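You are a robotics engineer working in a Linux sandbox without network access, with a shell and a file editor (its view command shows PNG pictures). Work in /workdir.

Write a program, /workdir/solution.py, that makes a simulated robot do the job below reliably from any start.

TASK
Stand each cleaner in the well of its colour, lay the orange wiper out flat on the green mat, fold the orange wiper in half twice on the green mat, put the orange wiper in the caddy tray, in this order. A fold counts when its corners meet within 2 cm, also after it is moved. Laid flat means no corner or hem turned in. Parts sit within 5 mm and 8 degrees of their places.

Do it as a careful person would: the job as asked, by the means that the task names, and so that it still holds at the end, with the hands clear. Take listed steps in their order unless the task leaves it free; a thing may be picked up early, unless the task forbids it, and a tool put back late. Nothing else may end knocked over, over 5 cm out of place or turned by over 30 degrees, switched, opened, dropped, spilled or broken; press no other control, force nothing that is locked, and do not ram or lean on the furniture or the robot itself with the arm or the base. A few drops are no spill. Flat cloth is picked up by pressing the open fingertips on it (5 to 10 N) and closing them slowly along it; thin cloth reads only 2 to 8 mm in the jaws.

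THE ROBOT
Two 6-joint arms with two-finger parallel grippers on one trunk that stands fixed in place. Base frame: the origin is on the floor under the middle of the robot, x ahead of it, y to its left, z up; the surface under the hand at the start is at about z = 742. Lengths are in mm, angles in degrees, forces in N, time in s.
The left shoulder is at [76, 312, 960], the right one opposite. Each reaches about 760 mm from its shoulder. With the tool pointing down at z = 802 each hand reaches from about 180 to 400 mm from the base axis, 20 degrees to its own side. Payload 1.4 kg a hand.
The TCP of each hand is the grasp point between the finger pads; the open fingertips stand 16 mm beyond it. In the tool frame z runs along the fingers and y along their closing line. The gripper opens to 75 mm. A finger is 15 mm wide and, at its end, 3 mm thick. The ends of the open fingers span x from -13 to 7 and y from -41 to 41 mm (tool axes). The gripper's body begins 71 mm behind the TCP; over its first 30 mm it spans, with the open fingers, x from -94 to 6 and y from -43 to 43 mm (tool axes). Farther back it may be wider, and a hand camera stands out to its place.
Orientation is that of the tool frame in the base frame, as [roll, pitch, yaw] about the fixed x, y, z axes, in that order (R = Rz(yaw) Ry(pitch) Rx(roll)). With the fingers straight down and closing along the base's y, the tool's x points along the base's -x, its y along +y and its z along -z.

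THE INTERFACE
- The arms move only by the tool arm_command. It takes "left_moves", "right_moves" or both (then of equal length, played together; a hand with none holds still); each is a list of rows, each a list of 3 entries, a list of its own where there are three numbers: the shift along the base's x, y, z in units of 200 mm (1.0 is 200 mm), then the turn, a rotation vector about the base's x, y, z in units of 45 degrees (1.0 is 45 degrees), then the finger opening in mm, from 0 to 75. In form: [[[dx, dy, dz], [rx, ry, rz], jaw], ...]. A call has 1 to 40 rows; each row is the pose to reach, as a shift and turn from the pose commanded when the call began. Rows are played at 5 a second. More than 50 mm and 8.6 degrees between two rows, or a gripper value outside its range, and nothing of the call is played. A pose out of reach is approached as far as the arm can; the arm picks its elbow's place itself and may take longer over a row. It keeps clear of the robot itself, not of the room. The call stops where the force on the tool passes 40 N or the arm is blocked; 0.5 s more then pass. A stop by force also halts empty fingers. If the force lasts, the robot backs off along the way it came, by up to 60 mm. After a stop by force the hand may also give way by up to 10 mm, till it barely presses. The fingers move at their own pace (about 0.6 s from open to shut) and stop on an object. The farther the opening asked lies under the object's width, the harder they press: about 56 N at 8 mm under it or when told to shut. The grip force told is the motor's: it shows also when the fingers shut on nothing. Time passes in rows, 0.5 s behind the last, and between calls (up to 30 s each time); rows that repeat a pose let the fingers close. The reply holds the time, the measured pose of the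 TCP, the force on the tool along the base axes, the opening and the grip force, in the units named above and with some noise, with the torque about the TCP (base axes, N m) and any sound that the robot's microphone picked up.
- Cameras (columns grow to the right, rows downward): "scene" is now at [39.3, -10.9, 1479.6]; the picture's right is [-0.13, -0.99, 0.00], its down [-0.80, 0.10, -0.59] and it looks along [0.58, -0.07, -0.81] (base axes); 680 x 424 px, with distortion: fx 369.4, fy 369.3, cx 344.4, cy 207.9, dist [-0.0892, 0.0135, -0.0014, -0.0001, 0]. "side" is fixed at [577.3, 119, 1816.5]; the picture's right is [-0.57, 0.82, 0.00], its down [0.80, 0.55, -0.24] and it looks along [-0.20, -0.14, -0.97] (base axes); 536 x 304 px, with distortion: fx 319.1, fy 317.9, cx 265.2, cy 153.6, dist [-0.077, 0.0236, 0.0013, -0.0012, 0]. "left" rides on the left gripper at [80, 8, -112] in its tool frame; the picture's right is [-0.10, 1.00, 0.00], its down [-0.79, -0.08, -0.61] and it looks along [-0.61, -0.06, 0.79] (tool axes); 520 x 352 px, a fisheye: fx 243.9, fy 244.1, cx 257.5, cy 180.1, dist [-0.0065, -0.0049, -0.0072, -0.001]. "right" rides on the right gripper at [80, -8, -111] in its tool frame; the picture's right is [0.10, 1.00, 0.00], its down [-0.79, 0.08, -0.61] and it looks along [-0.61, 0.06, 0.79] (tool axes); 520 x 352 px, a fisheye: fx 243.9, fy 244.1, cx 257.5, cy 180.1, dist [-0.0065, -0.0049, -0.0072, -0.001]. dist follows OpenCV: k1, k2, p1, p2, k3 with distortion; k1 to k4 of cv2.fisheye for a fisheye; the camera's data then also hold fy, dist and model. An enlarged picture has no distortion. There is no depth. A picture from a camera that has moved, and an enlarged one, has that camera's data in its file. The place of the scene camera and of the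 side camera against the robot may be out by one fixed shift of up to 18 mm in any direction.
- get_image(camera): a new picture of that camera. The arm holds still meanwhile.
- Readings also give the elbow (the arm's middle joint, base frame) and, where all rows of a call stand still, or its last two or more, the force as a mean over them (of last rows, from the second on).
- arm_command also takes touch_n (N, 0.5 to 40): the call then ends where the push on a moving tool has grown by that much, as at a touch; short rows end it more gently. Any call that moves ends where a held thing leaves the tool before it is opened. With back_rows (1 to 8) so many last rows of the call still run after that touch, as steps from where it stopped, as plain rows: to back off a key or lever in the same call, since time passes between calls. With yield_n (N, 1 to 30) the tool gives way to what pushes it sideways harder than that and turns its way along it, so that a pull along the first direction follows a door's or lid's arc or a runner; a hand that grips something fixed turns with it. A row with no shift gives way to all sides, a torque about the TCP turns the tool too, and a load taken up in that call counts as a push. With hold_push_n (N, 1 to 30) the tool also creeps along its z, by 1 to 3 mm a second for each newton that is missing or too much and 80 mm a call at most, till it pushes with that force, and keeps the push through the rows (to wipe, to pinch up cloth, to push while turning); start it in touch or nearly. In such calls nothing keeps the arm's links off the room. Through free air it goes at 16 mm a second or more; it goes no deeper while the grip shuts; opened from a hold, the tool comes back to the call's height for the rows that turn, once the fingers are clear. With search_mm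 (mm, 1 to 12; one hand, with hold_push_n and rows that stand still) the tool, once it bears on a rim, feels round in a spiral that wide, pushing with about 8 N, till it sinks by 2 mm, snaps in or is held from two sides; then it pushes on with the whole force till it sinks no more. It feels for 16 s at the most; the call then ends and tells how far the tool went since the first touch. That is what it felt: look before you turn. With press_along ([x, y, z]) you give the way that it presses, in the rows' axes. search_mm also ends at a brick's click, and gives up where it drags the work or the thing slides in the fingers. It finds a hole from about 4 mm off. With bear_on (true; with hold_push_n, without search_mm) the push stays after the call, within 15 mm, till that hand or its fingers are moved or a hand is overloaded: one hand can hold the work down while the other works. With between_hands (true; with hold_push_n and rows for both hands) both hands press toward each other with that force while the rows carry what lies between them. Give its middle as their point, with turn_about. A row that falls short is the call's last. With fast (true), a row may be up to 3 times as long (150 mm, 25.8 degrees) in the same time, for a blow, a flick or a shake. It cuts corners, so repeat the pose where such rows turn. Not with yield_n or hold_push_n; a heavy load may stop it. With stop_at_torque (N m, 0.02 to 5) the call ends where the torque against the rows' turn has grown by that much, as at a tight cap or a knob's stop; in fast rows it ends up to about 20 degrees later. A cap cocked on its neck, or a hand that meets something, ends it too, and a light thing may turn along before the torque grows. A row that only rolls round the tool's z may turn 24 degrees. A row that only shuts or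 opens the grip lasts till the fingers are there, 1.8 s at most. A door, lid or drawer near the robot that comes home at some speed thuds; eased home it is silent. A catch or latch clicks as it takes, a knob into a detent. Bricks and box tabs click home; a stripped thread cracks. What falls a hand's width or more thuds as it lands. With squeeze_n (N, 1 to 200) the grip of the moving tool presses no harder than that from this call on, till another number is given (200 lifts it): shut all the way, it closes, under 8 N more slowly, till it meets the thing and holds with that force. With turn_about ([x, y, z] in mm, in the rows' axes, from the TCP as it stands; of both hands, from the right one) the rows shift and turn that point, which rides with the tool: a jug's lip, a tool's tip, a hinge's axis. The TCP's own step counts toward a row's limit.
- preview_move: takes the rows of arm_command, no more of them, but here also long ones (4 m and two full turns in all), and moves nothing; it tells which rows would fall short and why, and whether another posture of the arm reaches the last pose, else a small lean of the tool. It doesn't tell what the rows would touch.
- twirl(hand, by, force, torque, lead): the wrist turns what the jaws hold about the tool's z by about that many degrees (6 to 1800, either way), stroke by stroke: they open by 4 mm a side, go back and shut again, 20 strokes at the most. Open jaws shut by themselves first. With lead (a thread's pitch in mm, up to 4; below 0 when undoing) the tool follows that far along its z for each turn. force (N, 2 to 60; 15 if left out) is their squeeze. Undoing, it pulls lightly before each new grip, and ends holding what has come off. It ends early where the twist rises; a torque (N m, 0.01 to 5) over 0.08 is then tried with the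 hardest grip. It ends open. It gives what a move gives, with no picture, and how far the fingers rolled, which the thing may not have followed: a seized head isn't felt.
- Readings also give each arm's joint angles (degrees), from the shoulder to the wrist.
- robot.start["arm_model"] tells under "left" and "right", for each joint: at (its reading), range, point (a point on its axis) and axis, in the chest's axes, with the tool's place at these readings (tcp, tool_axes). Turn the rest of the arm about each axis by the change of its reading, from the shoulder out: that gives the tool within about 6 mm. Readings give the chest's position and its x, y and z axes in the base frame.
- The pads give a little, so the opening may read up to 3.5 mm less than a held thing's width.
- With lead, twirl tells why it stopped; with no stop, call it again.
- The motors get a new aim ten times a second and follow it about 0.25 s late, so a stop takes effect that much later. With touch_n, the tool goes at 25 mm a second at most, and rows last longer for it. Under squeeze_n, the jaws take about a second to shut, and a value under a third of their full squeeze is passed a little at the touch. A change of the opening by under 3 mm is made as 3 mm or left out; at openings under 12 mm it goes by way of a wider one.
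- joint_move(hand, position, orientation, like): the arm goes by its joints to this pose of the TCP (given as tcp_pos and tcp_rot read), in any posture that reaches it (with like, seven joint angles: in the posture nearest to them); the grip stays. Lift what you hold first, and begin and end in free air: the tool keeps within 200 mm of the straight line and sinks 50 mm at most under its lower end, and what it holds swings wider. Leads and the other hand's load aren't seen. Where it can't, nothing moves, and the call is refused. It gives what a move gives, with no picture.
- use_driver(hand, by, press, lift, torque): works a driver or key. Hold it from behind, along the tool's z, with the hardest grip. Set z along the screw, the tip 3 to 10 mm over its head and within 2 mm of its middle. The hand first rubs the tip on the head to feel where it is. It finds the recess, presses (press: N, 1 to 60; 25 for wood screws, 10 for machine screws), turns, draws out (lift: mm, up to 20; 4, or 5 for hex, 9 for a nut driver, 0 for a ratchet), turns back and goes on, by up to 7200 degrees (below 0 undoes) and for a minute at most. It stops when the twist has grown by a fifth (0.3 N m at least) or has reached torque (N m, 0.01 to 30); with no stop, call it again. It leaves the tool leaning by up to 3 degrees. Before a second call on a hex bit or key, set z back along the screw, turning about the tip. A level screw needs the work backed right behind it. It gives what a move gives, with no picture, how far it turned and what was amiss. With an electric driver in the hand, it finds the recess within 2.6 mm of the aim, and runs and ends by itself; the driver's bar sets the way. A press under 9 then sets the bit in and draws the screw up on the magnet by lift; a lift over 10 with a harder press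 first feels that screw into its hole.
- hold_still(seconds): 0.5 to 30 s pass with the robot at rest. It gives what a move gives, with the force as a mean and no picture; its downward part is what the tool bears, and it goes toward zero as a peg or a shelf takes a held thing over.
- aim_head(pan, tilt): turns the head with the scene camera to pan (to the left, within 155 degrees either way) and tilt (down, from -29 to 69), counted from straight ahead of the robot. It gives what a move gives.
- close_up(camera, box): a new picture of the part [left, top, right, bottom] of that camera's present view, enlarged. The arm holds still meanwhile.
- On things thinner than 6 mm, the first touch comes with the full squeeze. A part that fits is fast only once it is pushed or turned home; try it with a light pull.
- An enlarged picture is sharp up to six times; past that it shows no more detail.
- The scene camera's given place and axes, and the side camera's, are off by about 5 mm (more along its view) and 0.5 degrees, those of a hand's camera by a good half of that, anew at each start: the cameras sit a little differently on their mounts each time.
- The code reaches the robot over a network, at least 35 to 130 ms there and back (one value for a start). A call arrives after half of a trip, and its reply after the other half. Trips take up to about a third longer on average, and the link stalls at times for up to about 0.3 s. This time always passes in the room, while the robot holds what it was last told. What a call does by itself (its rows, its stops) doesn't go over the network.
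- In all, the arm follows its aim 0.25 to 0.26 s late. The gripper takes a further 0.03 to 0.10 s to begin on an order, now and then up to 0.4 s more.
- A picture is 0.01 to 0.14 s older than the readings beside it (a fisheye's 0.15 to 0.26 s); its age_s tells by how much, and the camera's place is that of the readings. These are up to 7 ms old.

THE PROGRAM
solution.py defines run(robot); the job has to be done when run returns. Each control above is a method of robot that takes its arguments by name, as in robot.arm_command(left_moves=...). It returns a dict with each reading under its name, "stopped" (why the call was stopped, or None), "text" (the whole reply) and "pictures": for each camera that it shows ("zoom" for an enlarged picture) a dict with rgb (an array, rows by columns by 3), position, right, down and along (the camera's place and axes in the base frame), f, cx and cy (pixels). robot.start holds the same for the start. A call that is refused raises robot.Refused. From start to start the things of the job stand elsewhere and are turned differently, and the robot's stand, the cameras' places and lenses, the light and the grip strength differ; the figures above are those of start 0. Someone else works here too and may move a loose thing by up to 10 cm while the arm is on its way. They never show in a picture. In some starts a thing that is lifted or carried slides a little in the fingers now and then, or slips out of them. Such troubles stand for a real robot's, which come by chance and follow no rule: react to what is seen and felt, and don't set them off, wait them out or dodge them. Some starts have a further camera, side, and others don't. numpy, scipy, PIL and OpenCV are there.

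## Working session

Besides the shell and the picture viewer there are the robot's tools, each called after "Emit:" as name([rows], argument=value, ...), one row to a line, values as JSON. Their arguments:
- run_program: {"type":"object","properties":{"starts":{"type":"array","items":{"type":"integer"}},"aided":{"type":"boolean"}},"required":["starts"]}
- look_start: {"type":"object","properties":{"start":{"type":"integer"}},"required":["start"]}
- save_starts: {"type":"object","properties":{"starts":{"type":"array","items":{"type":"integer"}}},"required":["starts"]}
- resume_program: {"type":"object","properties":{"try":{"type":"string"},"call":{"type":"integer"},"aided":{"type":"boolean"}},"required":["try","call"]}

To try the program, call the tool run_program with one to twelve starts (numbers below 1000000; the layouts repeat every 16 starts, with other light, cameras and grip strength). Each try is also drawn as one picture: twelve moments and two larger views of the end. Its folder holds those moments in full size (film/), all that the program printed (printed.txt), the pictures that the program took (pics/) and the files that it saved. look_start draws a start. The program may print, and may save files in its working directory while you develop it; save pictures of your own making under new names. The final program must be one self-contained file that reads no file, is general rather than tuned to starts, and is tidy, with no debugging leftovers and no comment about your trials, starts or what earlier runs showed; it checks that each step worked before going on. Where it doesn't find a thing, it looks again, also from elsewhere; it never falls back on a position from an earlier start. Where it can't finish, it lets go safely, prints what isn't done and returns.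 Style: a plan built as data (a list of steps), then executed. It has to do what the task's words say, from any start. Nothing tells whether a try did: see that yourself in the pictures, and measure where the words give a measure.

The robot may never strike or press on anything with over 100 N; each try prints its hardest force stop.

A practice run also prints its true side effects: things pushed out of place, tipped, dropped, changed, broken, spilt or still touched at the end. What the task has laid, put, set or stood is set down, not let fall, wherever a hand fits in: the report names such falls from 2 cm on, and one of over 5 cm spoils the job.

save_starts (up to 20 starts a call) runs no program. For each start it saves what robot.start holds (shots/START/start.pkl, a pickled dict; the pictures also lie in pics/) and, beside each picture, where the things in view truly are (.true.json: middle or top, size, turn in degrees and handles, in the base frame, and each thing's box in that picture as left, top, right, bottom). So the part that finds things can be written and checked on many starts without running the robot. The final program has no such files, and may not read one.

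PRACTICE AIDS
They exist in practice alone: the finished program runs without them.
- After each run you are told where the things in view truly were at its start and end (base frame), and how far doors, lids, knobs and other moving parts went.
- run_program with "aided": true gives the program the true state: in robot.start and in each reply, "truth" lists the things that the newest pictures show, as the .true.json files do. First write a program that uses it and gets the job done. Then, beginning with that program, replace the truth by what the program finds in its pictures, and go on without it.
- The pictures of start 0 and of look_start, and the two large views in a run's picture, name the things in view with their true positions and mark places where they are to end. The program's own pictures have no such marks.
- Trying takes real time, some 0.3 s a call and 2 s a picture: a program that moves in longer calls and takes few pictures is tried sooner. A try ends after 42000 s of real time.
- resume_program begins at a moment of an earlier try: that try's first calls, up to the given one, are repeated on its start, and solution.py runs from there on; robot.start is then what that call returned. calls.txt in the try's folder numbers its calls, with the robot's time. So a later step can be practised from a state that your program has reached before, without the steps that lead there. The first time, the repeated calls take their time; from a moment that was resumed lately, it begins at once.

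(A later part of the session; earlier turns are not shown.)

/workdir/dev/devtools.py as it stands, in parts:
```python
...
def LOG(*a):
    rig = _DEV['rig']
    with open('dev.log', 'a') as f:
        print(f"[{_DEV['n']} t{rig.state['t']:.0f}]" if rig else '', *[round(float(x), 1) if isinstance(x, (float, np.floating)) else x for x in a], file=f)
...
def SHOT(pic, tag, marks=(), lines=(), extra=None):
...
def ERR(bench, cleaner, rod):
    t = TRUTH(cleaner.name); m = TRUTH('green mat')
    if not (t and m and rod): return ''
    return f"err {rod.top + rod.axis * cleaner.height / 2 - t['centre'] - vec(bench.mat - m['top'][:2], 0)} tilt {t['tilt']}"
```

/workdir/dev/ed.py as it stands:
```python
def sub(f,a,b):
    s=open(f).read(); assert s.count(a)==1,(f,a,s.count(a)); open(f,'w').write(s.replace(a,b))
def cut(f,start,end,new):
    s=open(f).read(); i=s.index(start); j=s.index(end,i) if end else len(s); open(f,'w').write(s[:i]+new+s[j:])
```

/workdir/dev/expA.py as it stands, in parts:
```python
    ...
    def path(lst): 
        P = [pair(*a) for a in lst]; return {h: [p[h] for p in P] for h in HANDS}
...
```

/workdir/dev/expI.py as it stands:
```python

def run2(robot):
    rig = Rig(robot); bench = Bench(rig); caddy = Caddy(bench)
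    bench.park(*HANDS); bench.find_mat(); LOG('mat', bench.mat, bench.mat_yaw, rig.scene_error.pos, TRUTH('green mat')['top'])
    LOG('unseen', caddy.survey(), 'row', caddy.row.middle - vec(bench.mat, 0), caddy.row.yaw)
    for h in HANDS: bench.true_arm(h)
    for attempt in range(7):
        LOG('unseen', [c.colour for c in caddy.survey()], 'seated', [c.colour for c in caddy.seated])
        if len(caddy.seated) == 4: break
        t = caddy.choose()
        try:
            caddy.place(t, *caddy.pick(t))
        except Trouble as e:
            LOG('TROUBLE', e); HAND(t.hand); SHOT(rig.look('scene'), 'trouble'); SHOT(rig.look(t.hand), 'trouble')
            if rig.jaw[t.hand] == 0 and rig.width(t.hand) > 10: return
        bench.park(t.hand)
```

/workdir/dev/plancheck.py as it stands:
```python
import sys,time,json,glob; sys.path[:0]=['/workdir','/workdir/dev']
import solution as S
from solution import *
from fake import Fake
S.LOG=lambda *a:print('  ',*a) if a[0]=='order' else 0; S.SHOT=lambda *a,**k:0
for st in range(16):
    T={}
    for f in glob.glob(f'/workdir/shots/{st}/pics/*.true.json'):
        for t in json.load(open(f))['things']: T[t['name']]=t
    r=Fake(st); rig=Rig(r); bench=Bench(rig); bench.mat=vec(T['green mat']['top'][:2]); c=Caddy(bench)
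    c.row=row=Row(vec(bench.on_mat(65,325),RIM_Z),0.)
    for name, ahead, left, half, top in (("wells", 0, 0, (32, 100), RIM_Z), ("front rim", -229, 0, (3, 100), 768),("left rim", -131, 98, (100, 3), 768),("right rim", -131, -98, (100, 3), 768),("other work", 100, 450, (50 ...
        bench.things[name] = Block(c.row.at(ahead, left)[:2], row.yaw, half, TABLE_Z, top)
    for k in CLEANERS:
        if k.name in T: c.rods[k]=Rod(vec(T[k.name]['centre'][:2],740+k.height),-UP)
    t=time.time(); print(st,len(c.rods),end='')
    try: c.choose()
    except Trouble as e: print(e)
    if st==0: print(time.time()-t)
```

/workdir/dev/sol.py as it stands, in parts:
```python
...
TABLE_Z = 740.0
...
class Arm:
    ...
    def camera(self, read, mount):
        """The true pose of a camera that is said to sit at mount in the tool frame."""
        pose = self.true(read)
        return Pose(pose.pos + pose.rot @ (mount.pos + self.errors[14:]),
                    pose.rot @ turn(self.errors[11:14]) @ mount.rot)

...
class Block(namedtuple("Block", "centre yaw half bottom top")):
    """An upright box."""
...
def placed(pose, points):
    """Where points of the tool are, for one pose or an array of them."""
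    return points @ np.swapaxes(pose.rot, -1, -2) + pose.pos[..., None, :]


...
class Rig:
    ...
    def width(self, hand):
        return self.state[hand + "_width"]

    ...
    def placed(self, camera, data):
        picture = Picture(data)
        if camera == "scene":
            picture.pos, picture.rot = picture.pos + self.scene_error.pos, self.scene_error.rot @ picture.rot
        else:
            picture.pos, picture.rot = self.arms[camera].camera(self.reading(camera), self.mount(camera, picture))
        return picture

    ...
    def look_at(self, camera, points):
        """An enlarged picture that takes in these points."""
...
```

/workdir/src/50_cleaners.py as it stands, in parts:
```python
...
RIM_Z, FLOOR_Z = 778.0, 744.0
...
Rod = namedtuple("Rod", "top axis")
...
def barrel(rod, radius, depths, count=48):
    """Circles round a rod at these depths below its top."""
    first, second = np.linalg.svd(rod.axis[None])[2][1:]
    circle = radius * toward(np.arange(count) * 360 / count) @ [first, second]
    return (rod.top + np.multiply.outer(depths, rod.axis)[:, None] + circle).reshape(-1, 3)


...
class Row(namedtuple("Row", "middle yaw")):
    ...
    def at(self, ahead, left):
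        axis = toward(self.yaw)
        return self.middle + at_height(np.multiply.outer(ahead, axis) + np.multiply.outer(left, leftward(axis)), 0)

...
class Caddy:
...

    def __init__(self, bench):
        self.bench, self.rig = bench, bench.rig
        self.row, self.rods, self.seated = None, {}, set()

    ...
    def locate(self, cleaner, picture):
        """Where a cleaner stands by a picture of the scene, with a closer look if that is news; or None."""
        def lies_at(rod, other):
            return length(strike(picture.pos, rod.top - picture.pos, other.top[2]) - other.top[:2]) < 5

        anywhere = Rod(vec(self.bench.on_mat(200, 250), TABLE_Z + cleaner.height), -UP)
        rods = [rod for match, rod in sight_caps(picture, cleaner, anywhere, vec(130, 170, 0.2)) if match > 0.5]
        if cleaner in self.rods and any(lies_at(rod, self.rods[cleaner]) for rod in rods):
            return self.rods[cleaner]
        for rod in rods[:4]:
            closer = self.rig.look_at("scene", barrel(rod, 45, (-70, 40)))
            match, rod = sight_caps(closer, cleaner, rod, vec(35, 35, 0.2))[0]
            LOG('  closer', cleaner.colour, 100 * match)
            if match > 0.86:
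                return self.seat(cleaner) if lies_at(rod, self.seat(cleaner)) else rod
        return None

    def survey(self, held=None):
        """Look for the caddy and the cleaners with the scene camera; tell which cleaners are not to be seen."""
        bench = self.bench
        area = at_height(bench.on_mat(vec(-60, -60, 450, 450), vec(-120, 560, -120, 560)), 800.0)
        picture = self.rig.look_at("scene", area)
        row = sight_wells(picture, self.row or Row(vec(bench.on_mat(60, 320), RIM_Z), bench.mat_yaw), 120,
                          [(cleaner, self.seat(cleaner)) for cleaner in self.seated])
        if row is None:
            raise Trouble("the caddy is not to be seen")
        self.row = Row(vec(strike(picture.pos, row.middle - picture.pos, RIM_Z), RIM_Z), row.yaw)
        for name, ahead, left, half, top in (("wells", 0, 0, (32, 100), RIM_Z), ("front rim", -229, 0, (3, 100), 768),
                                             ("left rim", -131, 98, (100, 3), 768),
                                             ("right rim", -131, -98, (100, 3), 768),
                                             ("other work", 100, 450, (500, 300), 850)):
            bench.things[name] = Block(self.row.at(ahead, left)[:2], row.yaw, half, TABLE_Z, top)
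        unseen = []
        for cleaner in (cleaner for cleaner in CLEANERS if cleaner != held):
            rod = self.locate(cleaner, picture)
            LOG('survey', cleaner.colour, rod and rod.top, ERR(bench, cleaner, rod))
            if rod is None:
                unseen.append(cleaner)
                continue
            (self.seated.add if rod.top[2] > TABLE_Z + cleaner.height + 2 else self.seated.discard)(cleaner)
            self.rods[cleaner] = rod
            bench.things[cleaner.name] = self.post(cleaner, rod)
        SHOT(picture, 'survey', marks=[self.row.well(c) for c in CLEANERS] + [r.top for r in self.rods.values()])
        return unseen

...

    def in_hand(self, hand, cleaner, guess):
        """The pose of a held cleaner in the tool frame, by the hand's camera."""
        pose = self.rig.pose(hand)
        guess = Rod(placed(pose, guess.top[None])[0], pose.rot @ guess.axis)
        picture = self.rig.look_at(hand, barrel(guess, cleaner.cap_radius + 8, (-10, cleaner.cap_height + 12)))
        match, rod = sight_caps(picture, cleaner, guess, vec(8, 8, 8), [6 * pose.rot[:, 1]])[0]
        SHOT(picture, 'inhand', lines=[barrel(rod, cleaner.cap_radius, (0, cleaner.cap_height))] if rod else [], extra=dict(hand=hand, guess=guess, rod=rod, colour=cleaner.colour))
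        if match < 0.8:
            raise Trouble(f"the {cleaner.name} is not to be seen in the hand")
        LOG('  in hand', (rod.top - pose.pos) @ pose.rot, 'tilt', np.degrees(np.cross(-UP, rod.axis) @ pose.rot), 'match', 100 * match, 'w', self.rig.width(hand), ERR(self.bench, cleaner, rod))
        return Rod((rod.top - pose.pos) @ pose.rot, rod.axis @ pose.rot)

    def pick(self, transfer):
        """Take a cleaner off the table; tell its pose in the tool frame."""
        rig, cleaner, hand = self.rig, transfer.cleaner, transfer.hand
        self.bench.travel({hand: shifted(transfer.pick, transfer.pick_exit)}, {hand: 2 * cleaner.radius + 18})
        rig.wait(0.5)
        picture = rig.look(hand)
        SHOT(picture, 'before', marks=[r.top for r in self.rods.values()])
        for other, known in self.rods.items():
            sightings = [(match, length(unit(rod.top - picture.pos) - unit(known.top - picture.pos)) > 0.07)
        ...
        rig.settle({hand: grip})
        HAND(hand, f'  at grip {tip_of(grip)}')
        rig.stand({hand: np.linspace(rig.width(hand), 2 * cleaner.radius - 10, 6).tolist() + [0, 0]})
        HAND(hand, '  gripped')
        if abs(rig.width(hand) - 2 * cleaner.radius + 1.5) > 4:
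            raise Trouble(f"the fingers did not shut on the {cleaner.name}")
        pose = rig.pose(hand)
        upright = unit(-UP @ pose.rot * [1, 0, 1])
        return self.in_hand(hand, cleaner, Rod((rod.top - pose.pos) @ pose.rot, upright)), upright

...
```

View /workdir/v/a.png

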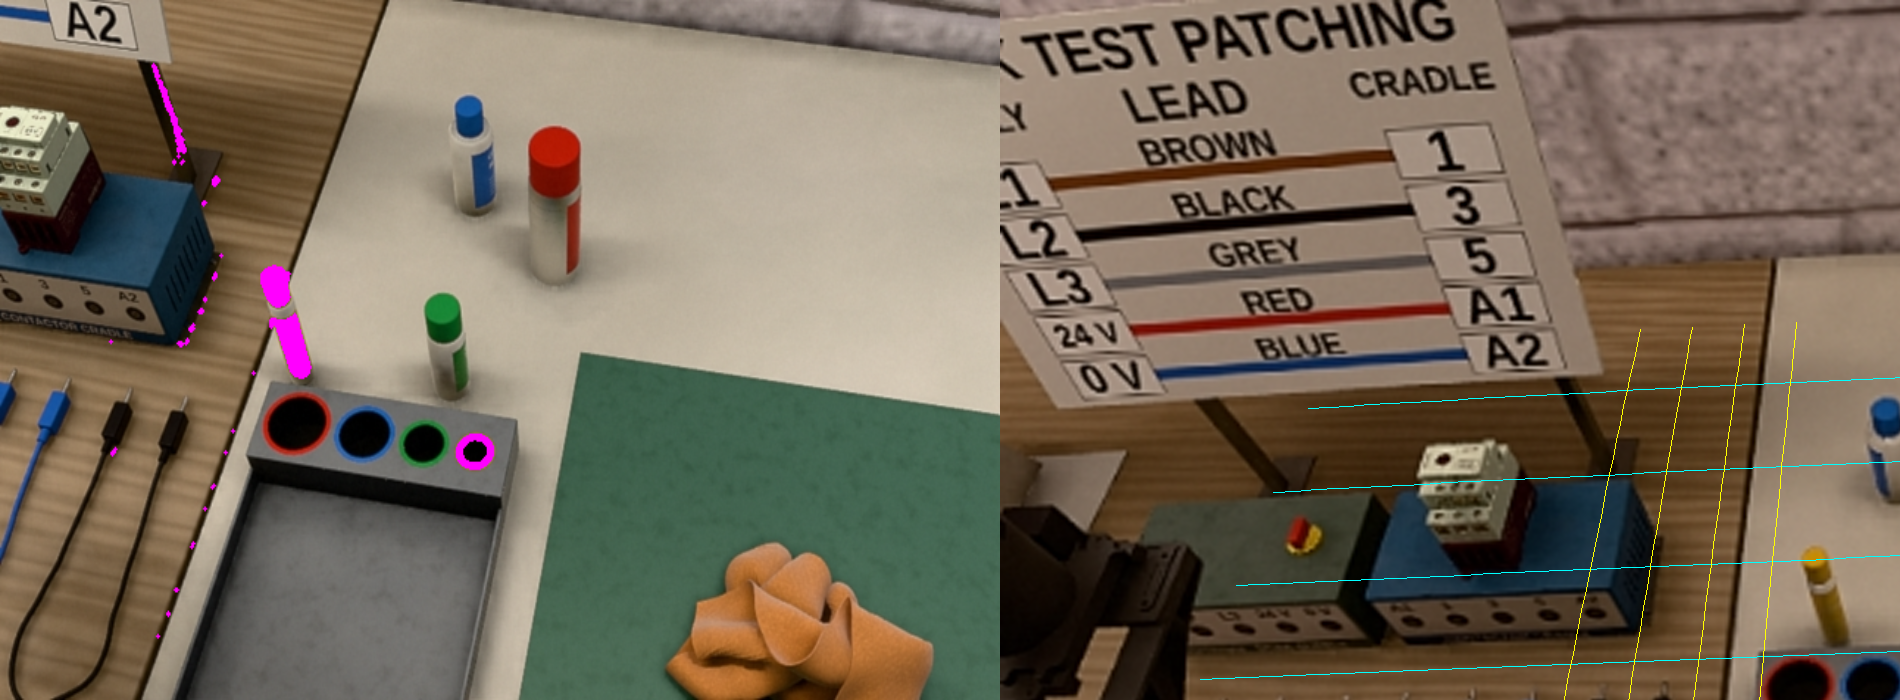

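```bash
cd /workdir; grep -h closer runs/015_start*/dev.log | awk '{print $4,$5}' | sort | uniq | tr '\n' ';'; grep -E "stop:|TROUBLE|left tip" runs/015_start10/dev.log | head -6 | cut -c1-150; python - <<'E'
import sys; sys.path.insert(0,'dev')
from ed import sub,cut
f='src/50_cleaners.py'
cut(f,'        for name, ahead, left, half, top in ((','        unseen = []\n','''        for name, (ahead, left, half, top) in self.SURROUNDINGS.items():
            bench.things[name] = Block(self.row.at(ahead, left)[:2], row.yaw, half, TABLE_Z, top)
''')
sub(f,'''    def __init__(self, bench):
        self.bench, self.rig = bench, bench.rig
        self.row,''','''    # From the middle of the row of wells: how far ahead and to the left, half the size, and the top.
    SURROUNDINGS = {"wells": (0, 0, (32, 100), RIM_Z), "front rim": (-229, 0, (3, 100), 768),
                    "left rim": (-131, 98, (100, 3), 768), "right rim": (-131, -98, (100, 3), 768),
                    "test gear": (250, 570, (200, 400), 935), "test chart": (300, 570, (100, 400), 1400)}

    def __init__(self, bench):
        self.bench, self.rig = bench, bench.rig
        self.row,''')
sub(f,'if match > 0.86:','if match > 0.79:')
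cut(f,'    def in_hand(self','    def pick(self','''    def in_hand(self, hand, cleaner, guess):
        """The pose of a held cleaner in the tool frame, by the hand's camera."""
        pose = self.rig.pose(hand)
        world = Rod(placed(pose, guess.top[None])[0], pose.rot @ guess.axis)
        picture = self.rig.look_at(hand, barrel(world, cleaner.radius + 6, (-6, cleaner.height + 12)))
        SHOT(picture, 'inhand', lines=[barrel(world, cleaner.cap_radius, (0,)), barrel(world, cleaner.radius, (cleaner.height,))], extra=dict(hand=hand, guess=guess, colour=cleaner.colour, mat=self.bench.mat))
        LOG('  in hand', guess.top, 'w', self.rig.width(hand), ERR(self.bench, cleaner, world))
        return guess

''')
sub(f,"Rod((rod.top - pose.pos) @ pose.rot, upright))","Rod((rod.top - pose.pos) @ pose.rot * [1, 0, 1], upright))")
sub('dev/plancheck.py','''for name, ahead, left, half, top in (("wells", 0, 0, (32, 100), RIM_Z), ("front rim", -229, 0, (3, 100), 768),("left rim", -131, 98, (100, 3), 768),("right rim", -131, -98, (100, 3), 768),("other work", 100, 450, (500, 300), 850)):''','for name, (ahead, left, half, top) in c.SURROUNDINGS.items():')
sub('dev/expI.py',"            if rig.jaw[t.hand] == 0 and rig.width(t.hand) > 10: return","            if rig.jaw[t.hand] == 0 and rig.width(t.hand) > 10 or 'force' in str(e): return")
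E
./build.sh dev/devtools.py dev/setup.py dev/expI.py; python dev/plancheck.py | cut -c1-150
```

```text
blue 97.5;blue 97.9;blue 98.0;blue 98.1;blue 98.8;green 95.5;green 96.2;green 96.3;green 97.9;green 98.8;red 97.8;red 98.0;red 98.4;red 98.6;red 98.7;yellow 81.0;yellow 81.7;yellow 81.9;yellow 82.1;yellow 84.2;yellow 97.2;yellow 97.4;yellow 97.7;yellow 99.0;yellow 99.1;[37 t48]   stop: stopped in row 8 (left hand): the force on the tool passed its limit at 40 N (the readings are from after the stop); the commanded po
[37 t48] TROUBLE a move ended early: stopped in row 8 (left hand): the force on the tool passed its limit at 40 N (the readings are from after the sto
[37 t48]  left tip [526.3 414.6 899.6] az -6.9 lean 22.1 F [-1.4, -2.0, 1.2] w 55.9 0.2
[42 t58]   stop: stopped in row 11 (left hand): the force on the tool passed its limit at 69 N (the readings are from after the stop); the commanded p
[42 t58] TROUBLE a move ended early: stopped in row 11 (left hand): the force on the tool passed its limit at 69 N (the readings are from after the st
[42 t58]  left tip [564.6 371.1 895.3] az -1.6 lean 23.9 F [-0.6, 0.2, 1.7] w 55.9 0.3
0 4   order blue l c18 lean40 az0/-10 | red l c15 lean28 az-10/-80 | green l c21 lean-2 az-130/-70 | yellow l c7 lean10 az-10/-90 |
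3.9496915340423584
1 4   order green r c27 lean34 az40/40 | yellow l c7 lean10 az-20/-90 | blue l c17 lean34 az-20/-80 | red l c22 lean46 az-30/-70 |
2 4   order red l c14 lean34 az-20/-20 | green l c28 lean40 az-30/-30 | blue r c17 lean34 az10/90 | yellow l c9 lean16 az-20/-90 |
3 4   order red l c7 lean16 az-40/-20 | blue r c20 lean46 az30/80 | green l c16 lean4 az40/-70 | yellow l c7 lean10 az-20/-90 |
4 4   order yellow l c5 lean10 az-10/-30 | green l c28 lean34 az-10/-80 | blue l c14 lean22 az-60/-90 | red l c16 lean34 az-30/-70 |
5 4   order yellow l c14 lean34 az-10/-30 | green l c20 lean10 az-20/80 | blue l c19 lean40 az-10/-80 | red l c23 lean46 az-10/-70 |
6 4   order blue l c14 lean28 az-30/-20 | red l c12 lean22 az-10/-80 | green l c14 lean4 az-20/-70 | yellow l c7 lean10 az-10/-90 |
7 4   order green l c26 lean28 az-20/-20 | yellow l c7 lean10 az-10/-90 | blue l c19 lean40 az-10/-80 | red l c20 lean40 az-30/-70 |
8 4   order blue l c10 lean22 az-10/-10 | green l c14 lean4 az-20/-70 | yellow l c13 lean22 az0/-90 | red l c23 lean46 az-20/-70 |
9 4   order yellow l c17 lean40 az-30/-30 | green l c25 lean22 az-30/-90 | blue l c16 lean28 az0/-80 | red l c20 lean40 az-50/-70 |
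10 4   order blue l c22 lean52 az-20/-20 | red r c30 lean52 az20/90 | green l c21 lean-8 az-130/-80 | yellow l c7 lean10 az-10/-90 |
11 4   order yellow l c11 lean22 az0/-10 | green l c27 lean28 az-10/-90 | blue l c6 lean4 az-50/60 | red l c12 lean22 az0/70 |
12 4   order green l c26 lean34 az-30/-10 | blue l c20 lean40 az0/-80 | red l c4 lean4 az-10/60 | yellow l c17 lean-20 az-110/-90 |
13 4   order green l c19 lean16 az-30/-30 | yellow l c4 lean4 az-10/-80 | blue l c15 lean28 az-10/-80 | red l c22 lean46 az-20/-70 |
14 4   order blue l c25 lean58 az-20/-10 | green l c17 lean-2 az-120/-60 | red l c23 lean46 az-20/-70 | yellow l c7 lean10 az0/-90 |
15 4   order blue l c12 lean28 az-10/-10 | red l c28 lean58 az-30/-70 | green l c21 lean-2 az-130/-70 | yellow l c10 lean16 az-10/-90 |
```

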